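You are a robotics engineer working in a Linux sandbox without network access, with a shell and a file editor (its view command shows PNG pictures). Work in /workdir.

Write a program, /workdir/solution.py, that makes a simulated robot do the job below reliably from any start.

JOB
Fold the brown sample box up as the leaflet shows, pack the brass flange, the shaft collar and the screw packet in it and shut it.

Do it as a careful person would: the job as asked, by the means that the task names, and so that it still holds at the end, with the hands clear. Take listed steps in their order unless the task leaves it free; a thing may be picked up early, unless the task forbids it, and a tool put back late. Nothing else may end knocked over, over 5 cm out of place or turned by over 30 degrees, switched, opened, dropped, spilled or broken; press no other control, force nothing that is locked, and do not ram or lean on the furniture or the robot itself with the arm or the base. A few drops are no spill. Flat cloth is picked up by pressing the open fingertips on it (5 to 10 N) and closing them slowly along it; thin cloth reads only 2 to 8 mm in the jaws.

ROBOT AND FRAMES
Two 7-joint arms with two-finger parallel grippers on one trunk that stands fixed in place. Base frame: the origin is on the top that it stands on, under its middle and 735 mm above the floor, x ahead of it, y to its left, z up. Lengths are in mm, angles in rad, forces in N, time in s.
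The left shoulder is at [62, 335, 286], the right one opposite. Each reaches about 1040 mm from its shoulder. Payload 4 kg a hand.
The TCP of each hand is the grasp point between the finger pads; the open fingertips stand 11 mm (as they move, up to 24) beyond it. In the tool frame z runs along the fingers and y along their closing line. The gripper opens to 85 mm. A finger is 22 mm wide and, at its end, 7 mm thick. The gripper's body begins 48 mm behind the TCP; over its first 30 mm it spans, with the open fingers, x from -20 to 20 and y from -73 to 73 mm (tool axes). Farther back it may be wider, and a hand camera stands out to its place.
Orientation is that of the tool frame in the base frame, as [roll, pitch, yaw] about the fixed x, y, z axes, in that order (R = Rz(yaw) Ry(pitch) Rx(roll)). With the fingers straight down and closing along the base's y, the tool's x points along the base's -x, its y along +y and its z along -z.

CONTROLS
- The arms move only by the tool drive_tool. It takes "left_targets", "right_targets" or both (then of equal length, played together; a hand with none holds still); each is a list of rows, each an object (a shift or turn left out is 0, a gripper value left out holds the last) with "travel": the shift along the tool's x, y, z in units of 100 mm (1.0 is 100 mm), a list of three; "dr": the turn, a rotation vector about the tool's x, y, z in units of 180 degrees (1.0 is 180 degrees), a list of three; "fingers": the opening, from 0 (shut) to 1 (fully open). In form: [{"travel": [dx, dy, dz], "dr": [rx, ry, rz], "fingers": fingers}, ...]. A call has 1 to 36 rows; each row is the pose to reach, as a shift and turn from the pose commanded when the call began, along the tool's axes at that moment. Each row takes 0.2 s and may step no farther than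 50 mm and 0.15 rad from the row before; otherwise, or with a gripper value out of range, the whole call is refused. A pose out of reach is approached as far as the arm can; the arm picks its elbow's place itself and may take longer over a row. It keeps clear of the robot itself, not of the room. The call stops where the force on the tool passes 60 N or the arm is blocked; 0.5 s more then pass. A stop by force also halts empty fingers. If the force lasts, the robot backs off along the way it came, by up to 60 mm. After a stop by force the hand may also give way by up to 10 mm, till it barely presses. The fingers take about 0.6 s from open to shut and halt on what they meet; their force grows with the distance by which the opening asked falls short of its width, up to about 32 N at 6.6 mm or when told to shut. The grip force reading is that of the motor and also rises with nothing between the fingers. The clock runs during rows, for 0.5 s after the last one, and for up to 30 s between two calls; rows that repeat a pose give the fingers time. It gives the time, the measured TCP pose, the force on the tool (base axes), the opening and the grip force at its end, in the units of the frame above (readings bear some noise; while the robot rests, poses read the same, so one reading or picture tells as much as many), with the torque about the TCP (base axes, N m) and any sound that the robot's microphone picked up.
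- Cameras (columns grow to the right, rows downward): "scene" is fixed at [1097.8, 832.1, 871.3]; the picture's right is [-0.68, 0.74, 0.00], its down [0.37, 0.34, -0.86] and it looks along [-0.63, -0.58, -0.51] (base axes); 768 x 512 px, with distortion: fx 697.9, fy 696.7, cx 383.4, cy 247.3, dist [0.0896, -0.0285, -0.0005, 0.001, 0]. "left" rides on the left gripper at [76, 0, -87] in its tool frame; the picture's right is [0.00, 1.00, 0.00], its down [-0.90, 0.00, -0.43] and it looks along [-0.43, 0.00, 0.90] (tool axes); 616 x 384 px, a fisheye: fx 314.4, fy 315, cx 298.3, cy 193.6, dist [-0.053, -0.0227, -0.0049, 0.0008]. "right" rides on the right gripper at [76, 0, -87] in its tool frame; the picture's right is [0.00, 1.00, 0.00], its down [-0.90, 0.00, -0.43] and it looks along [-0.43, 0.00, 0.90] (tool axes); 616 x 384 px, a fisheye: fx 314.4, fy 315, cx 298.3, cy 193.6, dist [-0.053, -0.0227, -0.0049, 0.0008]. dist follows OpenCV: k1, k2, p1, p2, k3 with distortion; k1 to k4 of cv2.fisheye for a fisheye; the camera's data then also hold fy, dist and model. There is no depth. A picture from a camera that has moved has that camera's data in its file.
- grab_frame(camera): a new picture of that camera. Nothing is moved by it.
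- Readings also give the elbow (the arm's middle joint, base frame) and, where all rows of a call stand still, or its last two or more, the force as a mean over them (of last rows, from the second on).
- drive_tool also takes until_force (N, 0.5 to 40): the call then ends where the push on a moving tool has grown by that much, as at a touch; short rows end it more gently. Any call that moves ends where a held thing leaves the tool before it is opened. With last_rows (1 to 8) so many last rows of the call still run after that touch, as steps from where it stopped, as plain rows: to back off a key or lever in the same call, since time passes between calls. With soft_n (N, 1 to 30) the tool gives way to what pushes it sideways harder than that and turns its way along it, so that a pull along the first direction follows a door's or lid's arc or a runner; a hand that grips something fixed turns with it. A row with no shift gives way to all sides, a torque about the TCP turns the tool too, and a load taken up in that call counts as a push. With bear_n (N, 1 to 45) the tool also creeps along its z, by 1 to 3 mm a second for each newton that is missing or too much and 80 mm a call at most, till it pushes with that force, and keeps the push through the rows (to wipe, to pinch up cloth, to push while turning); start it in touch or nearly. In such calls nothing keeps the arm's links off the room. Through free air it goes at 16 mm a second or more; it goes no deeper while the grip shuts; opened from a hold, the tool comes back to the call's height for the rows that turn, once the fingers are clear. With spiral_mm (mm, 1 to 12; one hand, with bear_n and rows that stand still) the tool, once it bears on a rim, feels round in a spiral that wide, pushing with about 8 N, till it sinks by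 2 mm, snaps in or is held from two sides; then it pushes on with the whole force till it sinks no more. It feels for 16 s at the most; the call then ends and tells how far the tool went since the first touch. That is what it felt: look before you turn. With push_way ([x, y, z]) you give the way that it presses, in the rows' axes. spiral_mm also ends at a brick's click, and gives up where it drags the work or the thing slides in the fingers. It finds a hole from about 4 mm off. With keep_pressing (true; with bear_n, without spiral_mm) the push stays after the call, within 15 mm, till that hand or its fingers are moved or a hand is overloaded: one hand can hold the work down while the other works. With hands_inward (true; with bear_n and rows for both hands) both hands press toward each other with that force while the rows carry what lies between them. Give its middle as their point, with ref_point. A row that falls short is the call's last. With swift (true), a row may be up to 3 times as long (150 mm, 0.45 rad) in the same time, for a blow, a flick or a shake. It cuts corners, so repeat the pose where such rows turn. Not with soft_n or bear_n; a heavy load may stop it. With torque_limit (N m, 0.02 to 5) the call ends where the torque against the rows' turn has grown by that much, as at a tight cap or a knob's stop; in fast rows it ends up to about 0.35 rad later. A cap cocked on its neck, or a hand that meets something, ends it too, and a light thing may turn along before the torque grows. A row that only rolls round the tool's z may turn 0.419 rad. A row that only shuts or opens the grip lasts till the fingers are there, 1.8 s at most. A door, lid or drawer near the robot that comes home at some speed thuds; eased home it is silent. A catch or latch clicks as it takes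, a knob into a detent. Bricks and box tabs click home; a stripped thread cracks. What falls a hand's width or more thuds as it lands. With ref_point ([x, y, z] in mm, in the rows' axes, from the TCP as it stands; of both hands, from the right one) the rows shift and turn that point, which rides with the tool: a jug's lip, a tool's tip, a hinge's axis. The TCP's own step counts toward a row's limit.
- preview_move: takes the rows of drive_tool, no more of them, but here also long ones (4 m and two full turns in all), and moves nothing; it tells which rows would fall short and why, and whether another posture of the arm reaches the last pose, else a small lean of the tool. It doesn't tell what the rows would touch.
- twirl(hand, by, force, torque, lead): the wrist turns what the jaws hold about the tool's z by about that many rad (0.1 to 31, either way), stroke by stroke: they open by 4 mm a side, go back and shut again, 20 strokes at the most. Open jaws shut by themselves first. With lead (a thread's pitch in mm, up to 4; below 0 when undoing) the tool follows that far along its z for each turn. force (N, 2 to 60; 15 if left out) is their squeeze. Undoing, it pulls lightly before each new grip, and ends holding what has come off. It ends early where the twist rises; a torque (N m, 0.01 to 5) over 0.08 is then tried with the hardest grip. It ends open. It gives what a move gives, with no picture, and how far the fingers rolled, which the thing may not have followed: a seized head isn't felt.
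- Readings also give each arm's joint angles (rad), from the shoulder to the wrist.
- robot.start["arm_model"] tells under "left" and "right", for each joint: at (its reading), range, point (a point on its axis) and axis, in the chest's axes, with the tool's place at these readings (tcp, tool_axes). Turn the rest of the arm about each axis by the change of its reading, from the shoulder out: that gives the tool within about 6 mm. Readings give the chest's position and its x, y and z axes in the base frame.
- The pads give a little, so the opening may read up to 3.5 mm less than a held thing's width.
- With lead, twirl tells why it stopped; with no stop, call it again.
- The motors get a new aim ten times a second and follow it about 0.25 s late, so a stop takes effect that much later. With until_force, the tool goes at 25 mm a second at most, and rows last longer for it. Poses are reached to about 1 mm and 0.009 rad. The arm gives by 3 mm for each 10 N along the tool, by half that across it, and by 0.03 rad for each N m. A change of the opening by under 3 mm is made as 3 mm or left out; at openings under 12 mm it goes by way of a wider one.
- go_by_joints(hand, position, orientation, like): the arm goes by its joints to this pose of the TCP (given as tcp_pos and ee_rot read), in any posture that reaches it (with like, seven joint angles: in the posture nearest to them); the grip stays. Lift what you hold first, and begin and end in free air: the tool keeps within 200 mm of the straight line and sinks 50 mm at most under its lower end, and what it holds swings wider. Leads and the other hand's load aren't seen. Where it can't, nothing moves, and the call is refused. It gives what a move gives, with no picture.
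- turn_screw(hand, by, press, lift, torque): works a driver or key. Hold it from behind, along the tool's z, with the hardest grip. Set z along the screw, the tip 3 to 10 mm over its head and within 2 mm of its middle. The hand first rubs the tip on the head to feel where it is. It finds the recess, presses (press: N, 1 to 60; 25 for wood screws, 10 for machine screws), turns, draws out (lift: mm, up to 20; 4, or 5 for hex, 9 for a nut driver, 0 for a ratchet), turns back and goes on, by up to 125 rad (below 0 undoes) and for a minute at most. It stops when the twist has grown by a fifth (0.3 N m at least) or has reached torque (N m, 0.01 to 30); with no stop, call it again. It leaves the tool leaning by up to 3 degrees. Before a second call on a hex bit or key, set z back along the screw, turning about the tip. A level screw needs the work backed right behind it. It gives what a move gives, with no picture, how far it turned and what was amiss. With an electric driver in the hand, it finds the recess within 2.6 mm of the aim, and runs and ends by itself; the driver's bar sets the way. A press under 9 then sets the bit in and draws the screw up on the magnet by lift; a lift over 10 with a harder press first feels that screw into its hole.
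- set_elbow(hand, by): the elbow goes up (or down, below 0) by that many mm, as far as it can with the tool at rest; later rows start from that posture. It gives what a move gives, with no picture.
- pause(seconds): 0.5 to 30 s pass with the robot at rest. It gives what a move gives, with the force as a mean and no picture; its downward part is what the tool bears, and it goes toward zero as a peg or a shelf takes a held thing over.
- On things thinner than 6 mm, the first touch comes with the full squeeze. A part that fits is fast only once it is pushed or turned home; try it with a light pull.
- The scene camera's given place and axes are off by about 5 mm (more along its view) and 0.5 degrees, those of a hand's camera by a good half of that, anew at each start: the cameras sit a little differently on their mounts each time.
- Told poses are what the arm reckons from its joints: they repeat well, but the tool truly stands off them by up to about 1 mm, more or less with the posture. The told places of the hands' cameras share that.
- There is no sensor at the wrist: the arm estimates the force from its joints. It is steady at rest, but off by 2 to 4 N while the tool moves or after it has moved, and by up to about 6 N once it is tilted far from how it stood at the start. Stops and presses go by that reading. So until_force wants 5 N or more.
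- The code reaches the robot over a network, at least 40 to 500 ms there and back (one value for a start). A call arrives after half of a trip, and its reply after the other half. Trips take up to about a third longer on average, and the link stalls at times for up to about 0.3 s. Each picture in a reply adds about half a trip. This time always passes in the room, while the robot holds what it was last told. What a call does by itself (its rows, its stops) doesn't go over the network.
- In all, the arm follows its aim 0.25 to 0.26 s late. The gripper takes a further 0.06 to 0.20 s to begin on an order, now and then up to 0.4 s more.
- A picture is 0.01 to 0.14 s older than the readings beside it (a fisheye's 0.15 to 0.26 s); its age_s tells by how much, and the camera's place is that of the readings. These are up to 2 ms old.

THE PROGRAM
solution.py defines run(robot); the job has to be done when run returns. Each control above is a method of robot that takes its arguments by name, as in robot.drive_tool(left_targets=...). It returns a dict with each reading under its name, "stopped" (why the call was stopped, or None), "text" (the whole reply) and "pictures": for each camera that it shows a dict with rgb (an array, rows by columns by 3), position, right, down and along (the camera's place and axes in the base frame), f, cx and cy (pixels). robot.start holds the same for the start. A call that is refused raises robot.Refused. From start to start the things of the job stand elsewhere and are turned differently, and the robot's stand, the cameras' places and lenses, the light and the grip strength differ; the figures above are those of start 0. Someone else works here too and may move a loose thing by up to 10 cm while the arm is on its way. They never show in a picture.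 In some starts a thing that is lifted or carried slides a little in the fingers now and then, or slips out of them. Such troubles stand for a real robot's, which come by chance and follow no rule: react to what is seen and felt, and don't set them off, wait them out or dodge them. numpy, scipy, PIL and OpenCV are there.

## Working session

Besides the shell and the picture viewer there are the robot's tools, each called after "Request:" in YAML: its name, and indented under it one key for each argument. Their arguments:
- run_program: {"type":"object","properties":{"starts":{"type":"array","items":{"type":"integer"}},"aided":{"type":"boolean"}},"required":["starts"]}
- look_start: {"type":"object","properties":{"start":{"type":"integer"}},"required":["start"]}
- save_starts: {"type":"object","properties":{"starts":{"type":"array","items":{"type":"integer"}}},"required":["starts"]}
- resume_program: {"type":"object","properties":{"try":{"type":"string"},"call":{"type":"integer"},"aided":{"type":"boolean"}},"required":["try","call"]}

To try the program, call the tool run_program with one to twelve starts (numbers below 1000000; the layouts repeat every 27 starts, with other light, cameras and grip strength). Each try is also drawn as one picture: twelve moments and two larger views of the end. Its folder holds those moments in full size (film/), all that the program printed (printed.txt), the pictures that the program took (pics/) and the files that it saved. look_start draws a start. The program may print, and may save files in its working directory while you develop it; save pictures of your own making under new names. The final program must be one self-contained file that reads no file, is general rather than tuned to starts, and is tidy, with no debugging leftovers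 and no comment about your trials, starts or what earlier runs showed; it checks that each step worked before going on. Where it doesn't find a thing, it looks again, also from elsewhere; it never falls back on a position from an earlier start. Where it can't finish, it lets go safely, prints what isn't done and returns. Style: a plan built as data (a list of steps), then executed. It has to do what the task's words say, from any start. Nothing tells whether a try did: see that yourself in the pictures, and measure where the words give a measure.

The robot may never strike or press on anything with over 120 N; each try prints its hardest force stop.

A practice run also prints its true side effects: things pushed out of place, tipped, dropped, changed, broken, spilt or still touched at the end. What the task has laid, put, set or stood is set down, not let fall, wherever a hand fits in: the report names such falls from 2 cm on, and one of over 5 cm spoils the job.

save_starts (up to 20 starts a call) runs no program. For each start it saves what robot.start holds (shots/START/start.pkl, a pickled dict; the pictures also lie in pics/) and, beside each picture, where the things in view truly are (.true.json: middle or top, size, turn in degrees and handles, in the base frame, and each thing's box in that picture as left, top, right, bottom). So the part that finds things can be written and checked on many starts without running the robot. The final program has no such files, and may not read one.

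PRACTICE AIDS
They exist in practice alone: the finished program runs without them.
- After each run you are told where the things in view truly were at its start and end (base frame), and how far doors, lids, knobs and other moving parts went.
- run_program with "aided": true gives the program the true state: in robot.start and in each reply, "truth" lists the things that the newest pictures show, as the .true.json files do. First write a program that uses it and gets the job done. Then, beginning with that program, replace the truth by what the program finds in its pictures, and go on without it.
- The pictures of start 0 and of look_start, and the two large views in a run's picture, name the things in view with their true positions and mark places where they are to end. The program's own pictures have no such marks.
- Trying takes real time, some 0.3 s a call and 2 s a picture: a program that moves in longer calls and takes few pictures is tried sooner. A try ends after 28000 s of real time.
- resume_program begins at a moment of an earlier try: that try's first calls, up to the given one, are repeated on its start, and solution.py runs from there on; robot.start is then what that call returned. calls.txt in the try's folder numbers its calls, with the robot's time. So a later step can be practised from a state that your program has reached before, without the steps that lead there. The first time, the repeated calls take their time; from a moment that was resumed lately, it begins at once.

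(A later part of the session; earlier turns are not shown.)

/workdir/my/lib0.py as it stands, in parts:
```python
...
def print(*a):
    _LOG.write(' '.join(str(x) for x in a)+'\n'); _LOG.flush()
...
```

```bash
cd /workdir && cat src/h_job.py
```

```text
# --------------------------------------------------------------------------------- the items

# In an item's frame the fingers close along y and the wrist leans toward x.
# widths: across y, and across x if that differs; low: how far down the fingertips may go;
# slot: its place in the box frame
Item = namedtuple("Item", "widths radius low slot most_lean")
ITEMS = {
    "brass flange": Item((28,), 22, 9, (-41, 17, 0), 30),
    "shaft collar": Item((40,), 20, 6, (42, 17, 180), 30),
    "screw packet": Item((55, 36), 30, 6, (0, -24, 90), 20),
}
Grasp = namedtuple("Grasp", "hand pose width lean")
LIFT, OVER_WALL, HOVER = 15, 52, 80


def grasps(item, most_lean, sides):
    """Ways to take an item, in its frame and with the fingers open; the most upright come first."""
    for lean, (side, width), hand, camera in product(range(0, most_lean + 1, 10), enumerate(item.widths[:sides]),
                                                     HANDS, (0, 180)):
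        corner = (7 * cos(camera) * min(1, lean / 20), 0)
        pose = tip(0, 0, item.low + 4 * sin(lean), aim(camera, 0, lean), corner, width)
        yield Grasp(hand, carried(pose, (0, 0, 90 * side))._replace(gap=width + 26), width, lean)


def item_balls(name, place, z=9):
    rim_points = heading(np.arange(0, 360, 45.0)) * (ITEMS[name].radius - 9)
    return np.c_[placed(rim_points + UP * z, place), np.full(8, 9.0)]


def load_of(name, grasp):
    """Balls over the item in the hand, in the tool frame."""
    balls = item_balls(name, (0, 0, 0))
    return np.c_[(balls[:, :3] - grasp.pose.p) @ grasp.pose.R, balls[:, 3]]


def within(inner, outer):
    """A place that is given in the frame of another place (or of several), in the base frame."""
    return placed([(*inner[:2], 0)], outer)[..., 0, :] + UP * (inner[2] + outer[..., 2:])


# ----------------------------------------------------------------------------------- the job

# from where to look at a spot: how far round, back and up; the best come first
VIEWPOINTS = sorted(product(range(-180, 180, 20), (30, 80, 140), (165, 210, OVERHEAD)),
                    key=lambda point: abs(point[0]) + point[1] / 2 + point[2] / 2)


class Job:
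    """What is known of the box and the items, and the steps that work on them."""

    def __init__(self, robot):
        self.room = Room()
        self.arms = Arms(robot, self.room)
        self.mounts = {camera: np.zeros(6) for camera in HANDS}
        self.tints, self.overviews, self.planner = {}, [], None
        self.place, self.angles = None, {}
        self.bending = {}, {}  # angles before and after a fold whose outcome has not been seen yet
        self.items, self.packed = {}, {}  # places in the base frame; places in the box frame
        self.in_hand = None  # the item being moved, until it is seen where it should be

    # looking

    def view(self, camera):
        in_the_way = np.vstack([ROBOT] + [self.arms.balls(hand) for hand in HANDS])
        return View(camera, self.arms.picture(camera), self.mounts, self.tints, in_the_way)

    def note_things(self, but=None):
        """Tell the arms what to keep clear of; what stands higher than the walls gets a wider berth."""
        points = placed(box_points(self.angles, 12), self.place)
        self.items.update({name: within(slot, self.place) for name, slot in self.packed.items()})
        balls = [item_balls(name, place) for name, place in self.items.items() if name != but]
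        self.arms.things = np.vstack([np.c_[points, np.interp(points[:, 2], (49, 65), (2, 16))], *balls])

    def look_at(self, hand, spot, bearing):
        """A view of a spot on the table, from as near to that bearing as the hand can go."""
        options = [carried(Pose(np.array([back, 0, z]), aim(0), 85.0), (*spot[:2], bearing + turned))
                   for turned, back, z in VIEWPOINTS]
        pose = next((pose for pose in options if self.arms.leeway(hand, [pose])[:ARM].min() > 12), None)
        if pose:
            self.arms.travel(hand, pose)
        return self.view(hand)

    def look_round(self, attempt, place=None):
        middle = within((0, 30, 0), self.place if place is None else place)
        return [self.look_at(hand, middle, SIDE[hand] * (80, 20, 130)[attempt % 3]) for hand in HANDS]

    def sightings(self, views):
        """Fits of the box, also as rocked over: in these views, then in others, searching ever more widely."""
        place = self.place
        for attempt in range(5):
            fit = fit_fold(views, place, self.angles, *self.bending)
            yield fit
            if attempt and self.angles.get("floor") and "floor" not in self.bending[1]:
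                rocked = {**self.angles, "floor": 0, "back wall": self.angles["floor"]}
                yield fit_fold(views, search_box(views, rocked, self.place, 120, 40), rocked, *self.bending)
            views = self.overview(0) if attempt == 3 else self.look_round(attempt, place if attempt > 1 else None)
            place = search_box(views, fit.angles, self.place, *((280, 92) if attempt else (120, 40)))
        yield fit_fold(views, place, self.angles, *self.bending)

    def locate(self, views):
        """Find the box anew; gives how far off it was."""
        fit = next(filter(sound, self.sightings(views)), None)
        if not fit:
            raise Trouble("the box is not to be seen")
        moved = apart(fit.place, self.place) + abs(fit.angles.get("floor", 0) - self.angles.get("floor", 0))
        self.place, self.angles, self.bending = fit.place, fit.angles, ({}, {})
        self.note_things()
        return moved

    def box_is_gone(self, *hands):
        """A quick check, with the hands where they are, that the box's outline is where it was.

        A raised lid sways, so it doesn't count.
        """
        firm = np.array(["lid" not in name or not self.angles.get("back wall") for name in PANELS])
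        edges = [find_edges(self.view(hand), self.place, self.angles, 6) for hand in hands]
        return sum(firm[e.missed].sum() - 0.3 * firm[e.panel].sum() for e in edges) > 10

    def find(self, name, views=()):
        """Find an item near where it was, else by looking there from other sides, else anywhere."""
        near = []
        for attempt in range(4):
            if name in self.items:
                cells = cells_round(self.items[name])
                if attempt or not views:
                    hand = "left" if self.items[name][1] > 0 else "right"
                    views = [self.look_at(hand, self.items[name], SIDE[hand] * (0, 60, -60, 120)[attempt])]
                    near += views
            if attempt == 3 or name not in self.items:
                views, cells = views if attempt == 0 and views else self.overview(attempt), table_cells(2)
            found = find_item(name, views, cells)
            if found is not None:
                self.items[name] = found
                self.note_things()
                return found
        if name == "shaft collar" and self.planner and self.lay_flat(name, near):
            raise Trouble(f"the {name} stood on its rim")
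        raise Trouble(f"the {name} is not to be seen")

    def overview(self, attempt):
        """Views from high up: first over the middle, then from beside and ahead of each arm."""
        views = []
        for bearing, roll in (-30, 30), (95, 0), (35, 35):
            for hand, side in SIDE.items():
                self.arms.travel(hand, upright(hand, side * bearing, OVERHEAD, side * (roll - 25 * attempt)))
                views.append(self.view(hand))
        return views

    # getting ready

    def unfold_arms(self):
        for hand in sorted(HANDS, key=lambda hand: SIDE[hand] * self.arms.told[hand].p[1]):
            self.arms.unfold(hand)

    def survey(self):
        """Find the flat blank, map the table round it and find the items."""
        for attempt in range(3):
            self.overviews = self.overview(attempt)
            views = self.overviews[:2]
            place = fit_box(views, search_box(views, {}, (180, 0, 0), 300, 180), {}).place
            edges = [find_edges(view, place, {}, 10) for view in views]
            if sum(len(e.panel) - 2 * len(e.missed) for e in edges) > 60:
                self.place = place
                self.room.learn(self.overviews, self.place)
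                for name in ITEMS:
                    self.find(name, self.overviews)
                return
        raise Trouble("the blank is not to be seen")

    def calibrate(self):
        """Learn from the flat blank how the hands' cameras sit on their mounts."""
        views = self.look_round(1) + self.look_round(0)
        self.place = fit_box(views[-2:], search_box(views[-2:], {}, self.place, 120, 40), {}).place
        views += [view for view in self.overviews if apart(fit_box([view], self.place, {}).place, self.place) < 12]
        fit = fit_box(views, self.place, {}, (10, 5, 3, 3), HANDS)
        if not sound(fit):
            for mount in self.mounts.values():
                mount[:] = 0
            raise Trouble("the views of the blank disagree")
        self.place = fit.place
        self.note_things()

    def lay_out(self):
        """Choose the box's place for each fold.

        For packing, both hands should reach all slots with ease, and the raised lid should bar neither side.
        """
        efforts = [np.min([self.effort(grasp, within(item.slot, PLACES))
                           for grasp in grasps(item, 20, 1) if grasp.hand == hand], 0)
                   for item, hand in product(ITEMS.values(), HANDS)]
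        self.planner = Planner(self.room, FOLDS, self.place, np.sum(efforts, 0) + 1500 * cos(PLACES[:, 2])**2)

    # moving the box

    def bring(self, k):
        """Slide the box to where fold k can be made; gives the best way and the working hand."""
        for attempt in range(10):
            self.clear_table(k)
            margins = self.planner.fold_margins(k, self.place[None])[..., 0]
            planned = self.planner.slides(k, self.place)
            slides, flat = planned or [self.planner.nudge(k, self.place)], not self.planner.before[k]
            will_do = margins.max() > (8 if flat else 3) - attempt and (attempt or flat or not planned)
            if will_do or apart(slides[-1].places[-1], self.place) < 3:
                i, j = np.unravel_index(np.argmax(margins.clip(None, 14)), margins.shape)
                return self.planner.folds[k].ways[i], HANDS[j]
            if flat:
                self.shift_blank(slides[0].places[-1])
            else:
                for slide in slides:
                    self.slide(slide)
        raise Trouble("the box cannot be brought within reach")

    def slide(self, slide):
        """Pinch a side wall and slide the box along these places."""
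        arms, hand, grip = self.arms, slide.hand, slide.grip
        above, path = raised(grip, HOVER)._replace(gap=36.0), [carried(grip, place) for place in slide.places]
        cloud = (thinned(box_points(self.angles), 25) - grip.p) @ grip.R
        arms.begin(hand, [carried(above, self.place), *path, raised(path[-1], HOVER)],
                   np.c_[cloud, np.zeros(len(cloud))])
        if self.locate([self.view(hand)]) > 8:
            raise Trouble("the box has been moved")
        arms.arrive(hand, carried(above, self.place))
        arms.move(hand, [carried(raised(above, z - HOVER), self.place) for z in (30, 15, 0)])
        if arms.grip(hand, 0) > 9:
            raise Trouble("the fingers caught more than the side wall")
        arms.move(hand, path + path[-1:], step=30)
        self.place = slide.places[-1]
        arms.grip(hand, 26)
        arms.move(hand, [raised(arms.told[hand], HOVER)])
        self.note_things()
        self.locate(self.look_round(0))

    def shift_blank(self, goal):
        """Take the flat blank a stretch toward goal and see where it has got to."""
        way, angle = goal[:2] - self.place[:2], wrap(goal[2] - self.place[2])
        change = self.drag(way) if norm(way) > 2.5 * abs(angle) else self.shove(np.clip(angle, -15, 15))
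        views = self.look_round(0)
        self.place = search_box(views, {}, self.place + change, 80, 32)
        self.locate(views)

    def shove(self, angle):
        """Turn the blank by pushing a side edge with a fingertip, far from the blank's middle."""
        options, edges = [], ((119.5, -88), (121, -40), (109, 165), (109, 190))
        for (x, y), hand, camera in product(edges, HANDS, range(0, 360, 90)):
            lever, rest = y - BLANK_MIDDLE[1], x + (7 if camera % 180 else 11)
            depth, side = np.radians(abs(angle)) * (120**2 + lever**2) / abs(lever), np.sign(angle * lever)
            poses = landing(lambda z: tip(side * (rest + 8), y, z, aim(camera))).poses
            poses += [tip(side * (rest - depth + back), y, z, aim(camera))
                      for back, z in ((0, -0.7), (4, 0), (4, 100))]
            path = [carried(pose, self.place) for pose in poses]
            balls = np.vstack([hand_balls(pose) for pose in path])
            margin = min(self.room.margin(hand, poses, self.place[None])[0],
                         self.room.read(self.room.table, tip_of(path[0])) - 10,
                         *(ball_gap(balls, item_balls(name, place)) for name, place in self.items.items()))
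            options.append((depth + shortfall(margin), margin, hand, path))
        _, margin, hand, path = min(options, key=lambda option: option[0])
        if margin < 0:
            raise Trouble("no hand can turn the blank")
        self.arms.begin(hand, path)
        self.arms.move(hand, path[1:-3])
        self.arms.move(hand, path[-3:-1], step=6)
        self.arms.move(hand, path[-1:])
        return UP * angle

    def drag(self, way):
        """Draw the blank along with a fingertip on it, which slips about as far."""
        stroke = np.r_[way * min(1.7, 110 / norm(way)), 0]
        spots = placed(grid(np.arange(-50, 51, 10), np.arange(-110, 211, 20), [0]).reshape(-1, 3), self.place)
        lever = spots - placed([BLANK_MIDDLE], self.place)
        cost = (np.abs(np.cross(lever, stroke)[:, 2]) - 0.15 * lever @ stroke) / norm(stroke)
        starts = np.repeat(spots - stroke / 5, 12, 0) + np.outer(np.tile(np.arange(0, 360, 30), len(spots)), UP)
        options = []
        for hand, lean, camera in product(HANDS, (0, 20), (0, 180)):
            pose = tip(0, 0, CARD + 5 + 11 * sin(lean), aim(camera, 0, lean))
            margin = np.min([self.room.margin(hand, [pose, raised(pose, HOVER)], starts + stroke * part)
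                             for part in (0, 0.5, 1)], 0)
            margin[self.room.read(self.room.table, at_height(starts + stroke, 0)) < 10] = -99
            total = np.repeat(cost, 12) + lean / 4 + shortfall(margin + 4)
            options.append((total.min(), hand, carried(pose, starts[np.argmin(total)])))
        _, hand, pose = min(options, key=lambda option: option[0])
        self.arms.begin(hand, [raised(pose, HOVER), pose, pose._replace(p=pose.p + stroke)])
< truncated lines 284-318 >
...- before[2])) / 2]
        if norm((found - before)[:2]) > 25 or self.pick_margins(name, grasp, source[None]) < 2:
            raise Trouble(f"the {name} has been moved")
        arms.arrive(hand, carried(raised(grasp.pose, HOVER), source))
        self.in_hand = name
        arms.move(hand, [carried(raised(grasp.pose, z), source) for z in (30, 12, 4, 0)])
        if arms.measured(hand).p[2] > grasp.pose.p[2] + 5:
            arms.move(hand, [raised(arms.told[hand], 30)])
            raise Trouble(f"a finger has come down on the {name}")
        if not -6 < arms.grip(hand, 0) - grasp.width < 4:
            raise Trouble(f"the {name} is not rightly in the fingers")
        arms.load[hand] = load_of(name, grasp)
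        arms.move(hand, [raised(arms.told[hand], LIFT)])

    def lay_flat(self, name, views):
        """If these views show the collar on its rim, tip it over to the side where the table is free."""
        cells = at_height(cells_round(self.items[name]), 0)
        free = [norm(cells[..., :2] - at[:2]) > 40 for other, at in self.items.items() if other != name]
        standing = find_on_rim(views, cells, np.all([self.room.read(self.room.table, cells) > 5, *free], 0))
        if standing is None:
            return False
        self.note_things(but=name)
        options, things = [], self.arms.things[self.arms.things[:, 2] > 6]
        for hand, camera, way in product(HANDS, range(0, 360, 90), (0, 180)):
            place, lying = standing + UP * way, within((30, 0, 0), standing + UP * way)
            poses = [tip(x, 0, z, aim(camera)) for x, z in ((-32, 100), (-32, 30), (6, 30), (6, 100))]
            path = [carried(pose, place) for pose in poses]
            balls = np.vstack([item_balls(name, lying), *map(hand_balls, path)])
            margin = min(self.room.margin(hand, poses, place[None])[0], ball_gap(balls, things),
                         self.room.read(self.room.table, at_height(lying, 0)) - 20)
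            options.append((margin, hand, path, lying))
        margin, hand, path, lying = max(options, key=lambda option: option[0])
        if margin < 0:
            raise Trouble(f"the {name} stands on its rim where no hand can lay it flat")
        self.arms.begin(hand, path)
        self.arms.move(hand, path[1:], step=8)
        self.items[name] = lying
        return True

    def approach_tray(self, hand, high):
        """Take the load, just over the table, to under the last free one of these poses outside the tray.

        Gives that pose's number, and how far a touch on the table shows the load to have slid in the fingers.
        """
        arms = self.arms
        low = [raised(pose, LIFT - OVER_WALL) for pose in high]
        outside = takewhile(lambda pose: not self.in_tray(tip_of(pose), 20), low)
        last = max((i for i, pose in enumerate(outside) if (arms.leeway(hand, [pose]) > (0, 5, 0, 12, 0)).all()),
                   default=0)
        route = arms.route(hand, low[0], [low[last]])
        if not route or max(pose.p[2] for pose in route) > high[0].p[2]:
            last, route = 0, []
        arms.move(hand, route)
        arms.lower(hand, LIFT)
        sag = np.clip(arms.measured(hand).p[2] - (low[last].p[2] - LIFT), 0, 12)
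        arms.move(hand, [raised(low[last], sag)])
        arms.told[hand] = arms.measured(hand)._replace(gap=0.0)
        return last, sag

    def lift_in(self, hand, down):
        """Lift the load only as much as the wall asks, and only while the box is seen to be there."""
        arms, ends = self.arms, (raised(self.arms.told[hand], OVER_WALL - LIFT), raised(down, OVER_WALL - CARD))
        arms.make_room(hand, glide(hand, *ends), 30)
        high = [ends[0], *arms.way_to(hand, *ends, things=0)]
        last, sag = self.approach_tray(hand, high)
        high = [raised(pose, sag) for pose in high]
        for ahead, back in (([high[last], *high[last:]], high[last::-1]),
                            ([raised(down, 20), raised(down, LIFT)], high[::-1])):
            if self.box_is_gone(*HANDS):
                arms.move(hand, back[:1] + back)
                raise Trouble("the box has been moved")
            arms.move(hand, ahead)

    def transfer(self, name, grasp, source, target, floor=0.0):
        """Move an item to a place on the table, or on the box's floor."""
        arms, hand = self.arms, grasp.hand
        down = carried(raised(grasp.pose, floor), target)._replace(gap=0.0)
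        arms.begin(hand, [carried(raised(grasp.pose, z), end) for end in (source, target) for z in (HOVER, 0)])
        self.take(name, grasp, source)
        try:
            if floor:
                self.lift_in(hand, down)
            else:
                arms.arrive(hand, raised(down, LIFT))
        finally:
            self.items[name] = np.r_[tip_of(arms.told[hand])[:2], target[2]]
        if arms.measured(hand).gap < grasp.width - 8:
            raise Trouble(f"the {name} has slipped out")
        arms.set_down(hand, LIFT + 0.5)
        arms.move(hand, [raised(arms.told[hand], HOVER)])
        arms.grip(hand, grasp.pose.gap)
        self.find(name, [self.view(hand)])
        self.in_hand = None

    def in_box(self, name):
        """An item's place in the box frame."""
        x, y, yaw = self.items[name]
        return np.r_[in_box_frame(np.array([x, y, 0]), self.place)[:2], yaw - self.place[2]]

    def in_tray(self, spot, beyond=0):
        return (np.abs(in_box_frame(at_height(spot, 0), self.place)[:2]) - beyond < (65, 50)).all()

    def reach_of(self, grasp, places):
        return self.room.margin(grasp.hand, [grasp.pose, raised(grasp.pose, HOVER)], places)

    def effort(self, grasp, places):
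        """Leaning, reaching across or back and having little leeway all count against a grasp."""
        return (3 * grasp.lean + 2 * np.maximum(0, -SIDE[grasp.hand] * places[:, 1])
                + 2 * np.maximum(0, 120 - places[:, 0]) + shortfall(self.reach_of(grasp, places) - 2))

    def carrying_leeway(self, way, name, grasp, source, target):
        ends = [carried(raised(grasp.pose, LIFT), end) for end in (source, target)]
        return self.arms.leeway(grasp.hand, way(grasp.hand, *ends), load_of(name, grasp))

    def park(self, name, swept, tray):
        """Move an item to a spot that the box will not cover and from which it can go into the tray."""
        item, slot = ITEMS[name], within(ITEMS[name].slot, tray)
        free = (swept > item.radius + 28) & (self.room.table > 45) & (self.room.field[..., 2] > 55)
        for other in set(self.items) - {name}:
            free &= norm(self.room.cells[..., :2] - self.items[other][:2]) > 90
        cells = self.room.cells[::4, ::4][free[::4, ::4]]
        spots = (cells[:, None] + np.outer(np.arange(0, 360, 30), UP)).reshape(-1, 3)
        packing = list(grasps(item, item.most_lean, 1))
        efforts = np.array([self.effort(grasp, spots) + self.effort(grasp, slot[None]) for grasp in packing])
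        later = (efforts.min(0) + norm(spots[:, :2] - tray[:2]) / 3
                 + shortfall((self.room.read(swept, spots) - item.radius) / 3))
        picks = (list(self.picks(name, lean, 2, askew)) for lean, askew in ((50, 0), (60, 15), (60, 30)))
        options = []
        for grasp, source in next(filter(None, picks), []):
            cost = (self.effort(grasp, source[None]) + norm(spots[:, :2] - source[:2]) / 2
                    + self.effort(grasp, spots) + later)
            options += [(cost[i], grasp, source, i) for i in np.argsort(cost)[:180:3]]
        if not options:
            raise Trouble(f"the {name} is out of reach")

        def with_detours(option):
            cost, grasp, source, i = option
            barred = (self.carrying_leeway(way, name, grasp, source, spots[i])[:ARM].min() < 5
                      for way in (glide, over_the_top))
            onward = self.carrying_leeway(glide, name, packing[np.argmin(efforts[:, i])], spots[i], slot)
            return cost + 400 * sum(takewhile(bool, barred)) + 400 * (onward[:THINGS].min() < 0)

        _, grasp, source, i = min(sorted(options, key=lambda option: option[0])[:300], key=with_detours)
        self.transfer(name, grasp, source, spots[i])
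        if norm((self.items[name] - spots[i])[:2]) > 12:
            raise Trouble(f"the {name} did not arrive")

    def clear_table(self, k):
        """Park the items that lie in the way of the folds from k on."""
        swept, tray = self.planner.swept(range(k, LID), self.place)
        for name in sorted(set(ITEMS) - set(self.packed), key=lambda name: -self.items[name][0]):
            if self.room.read(swept, at_height(self.items[name], 0)) < ITEMS[name].radius + 17:
                self.park(name, swept, tray)

    # the steps

    def fold(self, k):
        """Make fold k, unless it is seen to be made already."""
        fold = self.planner.folds[k]

        def lacking():
            return [name for name, least in fold.least.items() if self.angles.get(name, 0) < least]

        if lacking():
            self.arms.clicks = 0
            if BACK_WALL < k < RIGHTING:
                self.fold(BACK_WALL)  # in case the box has rocked off its lid
        if lacking() or self.arms.clicks < fold.tabs:
            way, worker = self.bring(k)
            hands = {"hold": OTHER[worker], "work": worker}
            self.hover(hands, way)
            if self.locate([self.view(hand) for hand in HANDS]) > 8:
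                raise Trouble("the box has been moved")
            self.hover(hands, way)
            self.perform(hands, way[:1])
            if self.box_is_gone(*(HANDS if k == LID else [worker])):
                raise Trouble("the box has been moved")
            self.bending = self.planner.before[k], fold.angles
            self.perform(hands, way[1:])
            if self.arms.clicks < fold.tabs:
                raise Trouble("the tabs have not clicked home")
            self.locate([self.view(hand) for hand in HANDS])
        if lacking():
            name = lacking()[0]
            raise Trouble(f"the {name} stands at {self.angles[name]:.0f} degrees only")

    def perform(self, hands, strokes):
        """A stop by force ends the other hand's push; while the tabs seek their slots, it is taken up again."""
        for stroke in strokes:
            try:
                self.make_stroke(hands[stroke.role], stroke)
            except Trouble as trouble:
                if not (stroke.seeks_slots and "passed its limit" in str(trouble)):
                    raise
                print("The push on the front wall was stopped by force; pressing anew.")
                self.arms.told[hands["hold"]] = self.arms.measured(hands["hold"])
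                self.make_stroke(hands["hold"], [other for other in strokes if other.press][-1])

    def make_stroke(self, hand, stroke):
        arms = self.arms
        if not (stroke.seeks_slots and arms.clicks >= 2):
            arms.move(hand, [carried(pose, self.place) for pose in stroke.poses], stroke.step)
        if stroke.press:
            arms.press(hand, stroke.press)
        if stroke.dwell:
            arms.wait(stroke.dwell)

    def hover(self, hands, way):
        """Take both hands to where their first strokes begin."""
        goals = {hand: carried(poses_of(way, role)[0], self.place) for role, hand in hands.items()}
        for hand, goal in [*goals.items()] * 2:
            now = self.arms.told[hand]
            if norm(now.p - goal.p) > 8 or norm(now.R[:, 0] - goal.R[:, 0]) > 0.1:
                self.arms.travel(hand, goal)
        if any(norm(self.arms.told[hand].p - goal.p) > 8 for hand, goal in goals.items()):
            raise Trouble("the hands are in each other's way")

    def pack(self, name):
        """Take an item to its slot in the tray and see that it lies there."""
        def off_slot():
            return norm((self.in_box(name) - ITEMS[name].slot)[:2])

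        if off_slot() > 12 and self.put_in(name):
            self.locate([self.view(hand) for hand in HANDS])
            if off_slot() > 12:
                raise Trouble(f"the {name} is not where it belongs")
        self.packed[name] = self.in_box(name)

    def put_in(self, name):
        """Move an item into its slot, by way of a handier spot where it lies awkwardly.

        Gives False for an item that lies elsewhere in the tray and cannot be taken hold of there.
        """
        item = ITEMS[name]
        if max(self.reach_of(grasp, within(item.slot, self.place)[None]) for grasp in grasps(item, 20, 1)) < 5:
            self.bring(PACKING)
        target = within(item.slot, self.place)
        for least in (0, -999):
            options = [(self.effort(grasp, np.array([source, target])).sum(), grasp, source)
                       for grasp, source in self.picks(name, item.most_lean, 1)
                       if self.reach_of(grasp, target[None]) > 3
                       and self.carrying_leeway(glide, name, grasp, source, target)[:THINGS].min() > least]
            if options:
                self.transfer(name, *min(options, key=lambda option: option[0])[1:], target, CARD)
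                return True
            if self.in_tray(self.items[name]):
                return False
            self.park(name, *self.planner.swept(range(LID, LID), self.place))
        raise Trouble(f"no hand can take the {name} to its place")

    def stand_back(self):
        for hand in HANDS:
            self.arms.travel(hand, AT_EASE[hand])

    def let_go(self):
        """Set down or release whatever is held, and lift both hands clear; the pressing one last."""
        arms = self.arms
        for hand in sorted(HANDS, key=lambda hand: arms.reply[hand + "_wrist_force"][2]):
            pose = arms.told[hand] = arms.measured(hand)
            if len(arms.load[hand]) and pose.gap > 20:
                arms.told[hand] = pose._replace(gap=0.0)
                arms.set_down(hand, tip_of(pose)[2] - 4)
            elif pose.gap > 2 and tip_of(pose)[2] < FREE_AIR:
                arms.grip(hand, min(85, pose.gap + 12))
            arms.load[hand] = np.zeros((0, 4))
            arms.move(hand, [raised(arms.told[hand], max(0, 120 - tip_of(pose)[2]))], step=20)

    def recover(self):
        """Let go, and see where the box and the item last handled are now."""
        self.let_go()
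        if self.planner:
            self.locate(self.look_round(0))
        if self.in_hand:
            self.find(self.in_hand)
            self.in_hand = None


TRIES = 8
PLAN = [
    ("unfold the arms", Job.unfold_arms),
    ("find the blank and the items", Job.survey),
    ("check the cameras", Job.calibrate),
    ("choose where to fold", Job.lay_out),
    *[(f"fold the {FOLDS[k].name}", Job.fold, k) for k in range(RIGHTING)],
    ("set the box back on its floor", Job.fold, RIGHTING),
    ("bring the tray within reach", Job.bring, PACKING),
    *[(f"pack the {name}", Job.pack, name) for name in ITEMS],
    ("shut the lid", Job.fold, LID),
    ("take the hands away", Job.stand_back),
]
```

```bash
cd /workdir && cat my/grid.py; python my/grid.py runs/129_start218 64 70 78 82 83 84 85 88 97 ; sed -n 280,322p src/h_job.py
```

```text
import sys,glob,cv2,numpy as np
d=sys.argv[1]; ims=[]
for n in sys.argv[2:]:
    p=glob.glob(f'{d}/pics/{int(n):03d}_*.png')[0]
    i=cv2.resize(cv2.imread(p),(462,288),interpolation=cv2.INTER_AREA)
    cv2.putText(i,p.split('/')[-1][:-4],(5,22),0,.7,(0,255,255),2); ims.append(i)
while len(ims)%3: ims.append(ims[0]*0)
cv2.imwrite('my/a.png',np.vstack([np.hstack(ims[k:k+3]) for k in range(0,len(ims),3)]))
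            total = np.repeat(cost, 12) + lean / 4 + shortfall(margin + 4)
            options.append((total.min(), hand, carried(pose, starts[np.argmin(total)])))
        _, hand, pose = min(options, key=lambda option: option[0])
        self.arms.begin(hand, [raised(pose, HOVER), pose, pose._replace(p=pose.p + stroke)])
        self.arms.move(hand, [raised(pose, 15), pose])
        self.arms.press(hand, 10)
        down = self.arms.told[hand]
        self.arms.move(hand, [down._replace(p=down.p + stroke)], step=12, bear_n=10,
                       push_way=(down.R.T @ -UP).tolist())
        self.arms.move(hand, [raised(self.arms.told[hand], HOVER)])
        return 0.6 * stroke

    # moving the items

    def pick_margins(self, name, grasp, places):
        self.note_things(but=name)
        margins, things = self.reach_of(grasp, places), self.arms.things[self.arms.things[:, 2] > 6]
        for i in np.flatnonzero(margins > 0):
            margins[i] = min(margins[i], ball_gap(hand_balls(carried(grasp.pose, places[i])), things) + 8)
        return margins

    def picks(self, name, most_lean, sides, askew=0):
        """Grasps that reach the item where it lies, each with the item's yaw that suits it best.

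        A round item has any yaw; an oblong one turns straight in fingers that close on it a little askew.
        """
        item, (x, y, yaw) = ITEMS[name], self.items[name]
        places = np.array([(x, y, yaw + a) for a in range(0, 360, 15)
                           if len(item.widths) == 1 or abs(wrap(2 * a)) <= 2 * askew])
        for grasp in grasps(item, most_lean, sides):
            margins = self.pick_margins(name, grasp, places)
            if margins.max() > 5:
                yield grasp, places[np.argmax(margins)]

    def take(self, name, grasp, source):
        """From just above the item: look at it, grip it, check its width and lift it a little."""
        arms, hand, before = self.arms, grasp.hand, self.items[name]
        found = self.find(name, [self.view(hand)])
        source = np.r_[found[:2], source[2] + wrap(2 * (found[2] - before[2])) / 2]
        if norm((found - before)[:2]) > 25 or self.pick_margins(name, grasp, source[None]) < 2:
            raise Trouble(f"the {name} has been moved")
        arms.arrive(hand, carried(raised(grasp.pose, HOVER), source))
        self.in_hand = name
```

View /workdir/my/a.png

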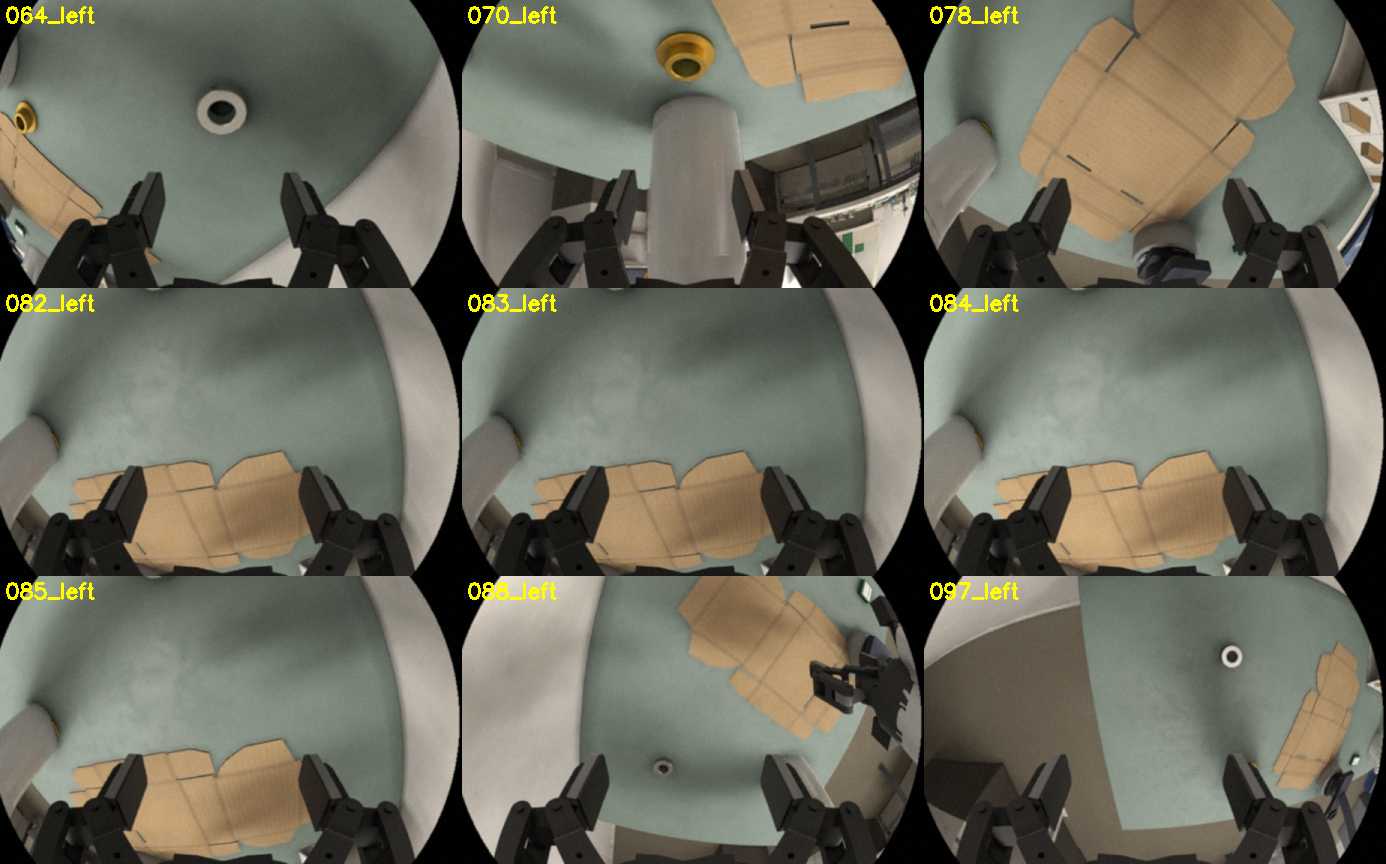

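```bash
cd /workdir && cat src/e_see.py
```

```text
# ------------------------------------------------------------------------------------ seeing

def robot_balls():
    """Balls over the parts of the robot that stand still: the arms' bases and the camera pole."""
    balls = [(*SHOULDER[hand][:2], z, 50 if z < 240 else 62) for hand in HANDS for z in range(0, 301, 30)]
    balls += [(0, 0, z, 48) for z in (0, 25)] + [(x, 0, 88, 29) for x in range(-60, 41, 20)]
    balls += [(-0.3 * (z - 90), 0, z, 22) for z in range(110, 600, 30)]
    return np.array(balls, float)


ROBOT = robot_balls()
NEAR_TABLE = at_height(grid(np.arange(0, 281, 10), np.arange(-550, 551, 10)), 0)
PALE_GREEN = np.float32([-0.08, -0.07, 5.1])  # the table: about log(red / green), log(blue / green), log(green)


def table_cells(size):
    return grid(np.arange(-250, 550, size), np.arange(-700, 700, size))


def ring_mean(image, inner, outer):
    """Round each cell: the mean over the ring between these radii (in cells)."""
    distance = norm(grid(*[np.arange(-outer, outer + 1)] * 2))
    kernel = ((distance >= inner) & (distance <= outer)).astype("f4")
    return cv2.filter2D(image.astype("f4"), -1, kernel / kernel.sum())


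def unclipped(rgb):
    """Red burns out first on brightly lit card; its green and blue tell how red it is."""
    red, green, blue = np.moveaxis(rgb.astype("f4"), -1, 0)
    likely = green * np.minimum((green / (blue + 1))**0.65, 1.25)
    return np.dstack([np.where(red > 250, np.maximum(red, likely), red), green, blue])


class View:
    """One picture, with its colours taken relative to the table's."""

    def __init__(self, camera, picture, mounts, tints, in_the_way):
        self.camera, self.picture, self.mounts, self.in_the_way = camera, picture, mounts, in_the_way
        light = np.log(cv2.GaussianBlur(unclipped(picture["rgb"]), (0, 0), 0.7) + 4)
        self.colour = np.dstack([light[..., 0] - light[..., 1], light[..., 2] - light[..., 1], light[..., 1]])
        spots = self.colours(NEAR_TABLE)[:, self.open_to(NEAR_TABLE)].T
        spots = spots[(spots[:, 0] < 0.12) & (spots[:, 2] > 3.9)]
        if camera not in tints and len(spots) > 400:
            greyness = spots[:, 0] + spots[:, 1]
            tints[camera] = np.median(spots[greyness < np.percentile(greyness, 30) + 0.04], 0)
        tint = tints.get(camera, PALE_GREEN)
        bare = spots[norm(spots[:, :2] - tint[:2]) < 0.05]
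        self.colour -= np.median(bare, 0) if len(bare) > 50 else tint
        burnt_out = (picture["rgb"] > (245, 245, 225)).all(-1)
        self.colour[burnt_out, :2] = -PALE_GREEN[:2]

    def eye(self, mount=None):
        """The camera's place and axes, corrected for how it sits on its mount."""
        mount = self.mounts[self.camera] if mount is None else mount
        axes = np.column_stack([self.picture[key] for key in ("right", "down", "along")])
        return self.picture["position"] + axes @ mount[:3], axes @ turn(mount[3:])

    def colours(self, points):
        """Warmth, blueness and brightness at points (rows, columns, 3); NaN outside the picture."""
        position, axes = self.eye()
        x, y, z = np.moveaxis((points - position) @ axes, -1, 0)
        off_axis = np.hypot(x, y) + 1e-9
        angle, k = np.arctan2(off_axis, z), self.picture["dist"]
        if self.picture["model"] == "fisheye":
            spread, seen = angle * np.polyval([*k[::-1], 1], angle**2), angle < 1.03
        else:
            slope = np.tan(np.minimum(angle, 0.8))
            spread, seen = slope * np.polyval([k[4], k[1], k[0], 1], slope**2), angle < 0.8
        u = np.where(seen, self.picture["cx"] + self.picture["f"] * spread * x / off_axis, -9)
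        v = self.picture["cy"] + self.picture["fy"] * spread * y / off_axis
        found = cv2.remap(self.colour, u.astype("f4"), v.astype("f4"), cv2.INTER_LINEAR,
                          borderValue=(np.nan,) * 3)
        return np.moveaxis(found, -1, 0)

    def open_to(self, points):
        """Which points are not hidden behind the robot."""
        position = self.eye()[0]
        rays = points - position
        length = norm(rays)[..., None]
        centres, radii = self.in_the_way[:, :3] - position, self.in_the_way[:, 3]
        along = rays @ centres.T / length
        hit = (norm(centres)**2 - along**2 < radii**2) & (along > 0) & (along < length + radii)
        return ~hit[..., norm(centres) > radii + 12].any(-1)

    def pixel_size(self, points):
        return norm(points - self.eye()[0]) / self.picture["f"]


def is_table(colours):
    warm, blue, bright = colours
    return (np.abs(warm) < 0.065) & (np.abs(blue) < 0.09) & (bright > -1.3)


def is_plain_table(colours):
    """Table that is too dark to be paper or steel."""
    return is_table(colours) & (colours[2] < 0.24)


def is_ground(colours):
    """Table, or the floor beyond its edge."""
    warm, blue, bright = colours
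    floor = (np.abs(warm - 0.15) < 0.06) & (np.abs(warm - blue - 0.23) < 0.075) & (bright > -1)
    return is_table(colours) | floor


def is_card(colours):
    warm, blue, bright = colours
    return (np.abs(warm - 0.44) < 0.26) & (warm - blue > 0.35) & (blue > -0.1 - 1.3 * warm) & (bright > -1.5)


def cast(points, eye):
    """Where points appear on the table top, seen from eye."""
    stretch = eye[2] / np.maximum(eye[2] - points[..., 2:], 0.15 * eye[2])
    return eye[:2] + (points[..., :2] - eye[:2]) * stretch


def in_box_frame(point, place):
    return turn(-UP * place[2]) @ (point - [place[0], place[1], 0])


def silhouette(frames, eye, size):
    """The box's image on the table top as a square mask round the box frame's origin."""
    mask = np.zeros((int(800 / size),) * 2, np.uint8)
    for name, frame in frames.items():
        corners = (cast(slab(name) @ frame.T, eye)[:, ::-1] + 400) / size
        cv2.fillConvexPoly(mask, cv2.convexHull((corners * 16).round().astype("i4")), 1, shift=4)
    return mask


def search_box(views, angles, around, shift, swing):
    """The place, within shift mm and swing degrees of around, where card and table fit best."""
    size, half = 4, 100
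    span = np.arange(-half - shift // size, half + shift // size) * size
    cells = at_height(grid(around[0] + span, around[1] + span), 0)
    yaws = around[2] + np.arange(-swing, swing + 1, 4.0)
    scores = 0
    for view in views:
        colours = view.colours(cells)
        card, table = is_card(colours).astype("f4"), is_table(colours).astype("f4")
        evidence = card * (cv2.dilate(table, np.ones((25, 25))) + 0.3) - table * 1.3
        layers = []
        for yaw in yaws:
            eye = in_box_frame(view.eye()[0], (*around[:2], yaw))
            mask = silhouette(panel_frames(angles), eye, size)
            mask = cv2.warpAffine(mask, cv2.getRotationMatrix2D((half, half), yaw, 1), mask.shape)
            pattern = 2.0 * mask - cv2.dilate(mask, np.ones((15, 15)))
            layers.append(cv2.matchTemplate(evidence, pattern.astype("f4"), cv2.TM_CCORR))
        scores = scores + np.array(layers)
    k, i, j = np.unravel_index(np.argmax(scores), scores.shape)
    return np.array([around[0] + span[i + half], around[1] + span[j + half], yaws[k]])


RIMS = {name: [np.vstack(part) for part in zip(rim(name, 6, 0), rim(name, 6, CARD))] for name in PANELS}
Edges = namedtuple("Edges", "view panel point normal ray weight missed")


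def find_edges(view, place, angles, reach):
    """Along the box's expected outline: where card truly gives way to ground, within reach mm."""
    position, axes = view.eye()
    frames, eye = panel_frames(angles), in_box_frame(position, place)
    mask = silhouette(frames, eye, 0.5)
    panel = np.concatenate([np.full(len(RIMS[name][0]), i) for i, name in enumerate(frames)])
    flat, way = (np.vstack([RIMS[name][k] for name in frames]) for k in (0, 1))
    matrices = np.array(list(frames.values()))[panel]
    spot, ahead = (cast(np.einsum("nij,nj->ni", matrices, p), eye) for p in (flat, flat + way))
    normal = (ahead - spot)[:, ::-1] * (1, -1) / np.maximum(norm(ahead - spot), 1e-6)[:, None]

    def covered(offset):
        i, j = np.clip((spot + normal * offset + 400) * 2, 0, 1599).round().astype(int).T
        return mask[i, j] > 0

    normal[covered(1.0)] *= -1
    keep = covered(-1.0) & covered(-3) & ~covered(0.8) & ~covered(3) & ~covered(6)
    panel, flat, normal = panel[keep], flat[keep], placed(at_height(normal[keep], 0), (0, 0, place[2]))
    spot = placed(at_height(spot[keep], 0), place)
    pixel = np.maximum(view.pixel_size(spot), 0.5)
    steps = np.arange(-60, 61)
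    offsets = steps * pixel[:, None] / 2
    colours = view.colours(spot[:, None] + normal[:, None] * offsets[..., None])
    card, ground = (ndimage.uniform_filter1d(test(colours) * 1.0, 5) > 0.7 for test in (is_card, is_ground))
    fit = np.roll(card, 5, 1) & np.roll(ground, -6, 1) & (np.abs(steps) < 50) & (np.abs(offsets) <= reach)
    brown = colours[0] - colours[1]
    fall = np.nan_to_num(np.roll(brown, 2, 1) - np.roll(brown, -2, 1))
    best = np.argmax(np.where(fit, fall + 1 - 0.08 * np.abs(offsets) / reach, 0), 1).clip(9, 111)
    profile = np.take_along_axis(brown, best[:, None] + np.arange(-7, 8), 1)
    inside, outside = profile[:, :3].mean(1), profile[:, -3:].mean(1)
    found = fit.any(1) & (inside - outside > 0.15)
    share = ((profile[:, 2:-2] - outside[:, None]) / np.maximum(inside - outside, 0.1)[:, None]).clip(0, 1)
    edge = spot + normal * ((steps[best] - 5.5 + share.sum(1)) * pixel / 2)[:, None]
    each, beyond = np.arange(len(spot)), np.minimum(2 * reach / pixel + 2, 55).astype(int)
    missed = ~found & (ground[each, 60 - beyond] | (card & (colours[2] > -0.3))[each, 60 + beyond])
    blur = pixel * np.hypot(1, dot(edge - position, normal) / position[2])
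    return Edges(view, panel[found], flat[found], normal[found, :2], ((edge - position) @ axes)[found],
                 1 / (0.4 + blur[found]), panel[missed])


Fit = namedtuple("Fit", "place angles found missed spread")


def fit_box(views, place, angles, reaches=(12, 5, 3), calibrate=()):
    """Fit the box's place and the bent creases, and if asked the mounts of cameras, to its outline."""
    bent = [name for name, angle in angles.items() if angle]
    first = np.r_[place, [angles[name] for name in bent], np.zeros(6 * len(calibrate))]
    leeway = np.r_[100, 100, 30, [1.5] * len(bent), [1, 1, 2, 0.1, 0.1, 0.1] * len(calibrate)]

    def unpack(x):
        mounts = x[3 + len(bent):].reshape(-1, 6)
        return x[:3], {**angles, **dict(zip(bent, x[3:]))}, dict(zip(calibrate, mounts))

    def errors(x):
        place, angles, mounts = unpack(x)
        matrices, parts = np.array(list(panel_frames(angles).values())), []
        for e in edges:
            position, axes = e.view.eye(mounts.get(e.view.camera))
            model = cast(placed(np.einsum("nij,nj->ni", matrices[e.panel], e.point), place), position)
            rays = e.ray @ axes.T
            seen = position[:2] - rays[:, :2] * position[2] / rays[:, 2:]
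            off = ((seen - model) * e.normal).sum(1) * e.weight
            parts.append(off / (1 + (off / 0.8)**2)**0.3)
        return np.r_[np.concatenate(parts), (x - first) / leeway]

    x = first
    for reach in reaches:
        edges = [find_edges(view, *unpack(x)[:2], reach) for view in views]
        result = least_squares(errors, x, x_scale=leeway.clip(0, 1), max_nfev=12)
        x = result.x
        views[0].mounts.update(unpack(x)[2])
    spread = np.sqrt(np.diag(np.linalg.inv(result.jac.T @ result.jac)))[:3] * (1, 1, 3)
    edges = [find_edges(view, *unpack(x)[:2], 2.5) for view in views]
    return Fit(*unpack(x)[:2], np.concatenate([e.panel for e in edges]),
               np.concatenate([e.missed for e in edges]), spread.max())


def search_shape(views, place, angles, old, new):
    """The angles, for creases that were to go from old to new, at which the box covers the most card."""
    size, seen = 1.6, []
    cells = at_height(grid(*[np.arange(-400, 400, size)] * 2), 0)
    for view in views:
        colours = view.colours(placed(cells.reshape(-1, 3), place).reshape(cells.shape))
        seen.append((in_box_frame(view.eye()[0], place), is_card(colours).astype(int) - is_ground(colours)))

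    def score(guess):
        frames = panel_frames({**angles, **guess})
        return (sum(evidence[silhouette(frames, eye, size) > 0].sum() for eye, evidence in seen)
                - sum(abs(guess[name] - new[name]) for name in new))

    first, others = next(iter(new)), (0, 0.4, 0.7, 1, 1.3, 1.6) if len(new) > 1 else (1,)
    best = max(({**part_way(old, new, other), first: part_way(old, new, part)[first]}
                for part in np.linspace(0, 1.1, 23) for other in others), key=score)
    for name in [*new] * min(2, len(new)):
        best = max(({**best, name: best[name] + change} for change in range(-30, 31, 3)), key=score)
    return {**angles, **best}


def fit_fold(views, place, angles, old, new):
    """Like fit_box, for a box whose creases may be anywhere between old and new."""
    fit = fit_box(views, place, {**angles, **new})
    return fit_box(views, fit.place, search_shape(views, fit.place, angles, old, new)) if new else fit


def sound(fit):
    """Whether enough of the outline was found where the fit puts it."""
    return len(fit.found) >= 30 and len(fit.missed) < 0.25 * len(fit.found) and fit.spread < 0.8


def is_steel(colours):
    warm, blue, _ = colours
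    return (warm > -0.03) & (warm < 0.2) & (blue > -0.09) & ~is_plain_table(colours)


def cells_round(place):
    return grid(*[np.arange(c - 150, c + 150, 2) for c in place[:2]])


def item_marks(name, colours):
    """How well each spot of a top view with 2 mm cells looks like the middle of this item."""
    warm, blue, bright = colours
    if name == "brass flange":
        gold = (warm > 0.15) & (blue < -0.25 - warm)
        return ring_mean(gold, 4, 9) - ring_mean(gold, 14, 17)
    if name == "screw packet":
        green, white = packet_colours(colours)
        packet = green | (white & (ndimage.distance_transform_edt(~green) < 17))
        packet = cv2.morphologyEx(packet.astype("u1"), cv2.MORPH_CLOSE,
                                  cv2.getStructuringElement(cv2.MORPH_ELLIPSE, (19, 19)))
        return ring_mean(packet, 0, 12) - ring_mean(packet, 19, 23)
    steel, bright = is_steel(colours), np.nan_to_num(bright)
    bore = (ring_mean(bright, 6, 9) - ring_mean(bright, 0, 3)) / 0.4
    ground = 1.6 * ring_mean(is_table(colours) | is_card(colours), 14, 17)
    return (ring_mean(steel, 6, 9) - ring_mean(steel, 14, 17)) * bore.clip(0, 1) * ground.clip(0, 1)


def packet_colours(colours):
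    """Green like the packet, and white like its label."""
    warm, blue, bright = colours
    return (warm < -0.16) & (blue < 0.1), (blue > 0.04) & (bright > 0.2)


def find_item(name, views, cells, floor=0.0):
    """The place (x, y, yaw of its width) of an item among cells (2 mm apart), or None."""
    cells = at_height(cells, floor + (15 if name == "shaft collar" else 9))
    total, weights, tops = 0, 1e-9, []
    for view in views:
        tops.append(view.colours(cells))
        visible = np.kron(view.open_to(cells[::4, ::4]), np.ones((4, 4)))[:cells.shape[0], :cells.shape[1]]
        weight = (ring_mean(visible * np.isfinite(tops[-1][0]), 0, 10) > 0.8) / view.pixel_size(cells)**3
        total, weights = total + weight * item_marks(name, tops[-1]), weights + weight
    marks = cv2.GaussianBlur(total / weights, (0, 0), 1.5)
    best = np.unravel_index(np.argmax(marks), marks.shape)
    if marks[best] < 0.35:
        return None
    if name != "screw packet":
        return np.r_[cells[best][:2], 0]
    green, white = packet_colours(max(tops, key=lambda top: item_marks(name, top)[best]))
    patches, distance = ndimage.label(white)[0], norm(cells - cells[best])
    label = np.isin(patches, patches[white & (distance < 14)]) | (distance < 5)
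    blob = cells[(green | label) & (distance < 40)][:, :2].astype("f4")
    middle, (length, width), yaw = cv2.minAreaRect(blob)
    return np.r_[middle, yaw + 90 * (width < length)]


def find_on_rim(views, cells, allowed):
    """The place (x, y, yaw of its axis) of a collar that stands on its rim on the allowed cells, or None.

    Its section at half height is what looks like steel in every view.
    """
    cells = at_height(cells, 20)
    solid = allowed & np.all([ndimage.binary_closing(is_steel(view.colours(cells)), iterations=3)
                              for view in views], 0)
    marks = ring_mean(solid, 0, 4) - ring_mean(solid, 13, 16)
    best = np.unravel_index(np.argmax(marks), marks.shape)
    if marks[best] < 0.6:
        return None
    blob = cells[solid & (norm(cells - cells[best]) < 30)][:, :2]
    axis = np.linalg.eigh(np.cov(blob.T))[1][:, 0]
    return np.r_[blob.mean(0), np.degrees(np.arctan2(axis[1], axis[0]))]
```

```bash
cd /workdir && cat > solution.py <<'EOF'
def run(robot):
    for k in ("left_tcp_pos", "left_opening", "left_wrist_force", "left_ee_rot"):
        print(k, robot.start.get(k))
    r = robot.grab_frame(camera="left")
    print([(t.get("name"), t.get("middle")) for t in r.get("truth", []) if "flange" in str(t.get("name"))])
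EOF
```

```text
(no output)
```

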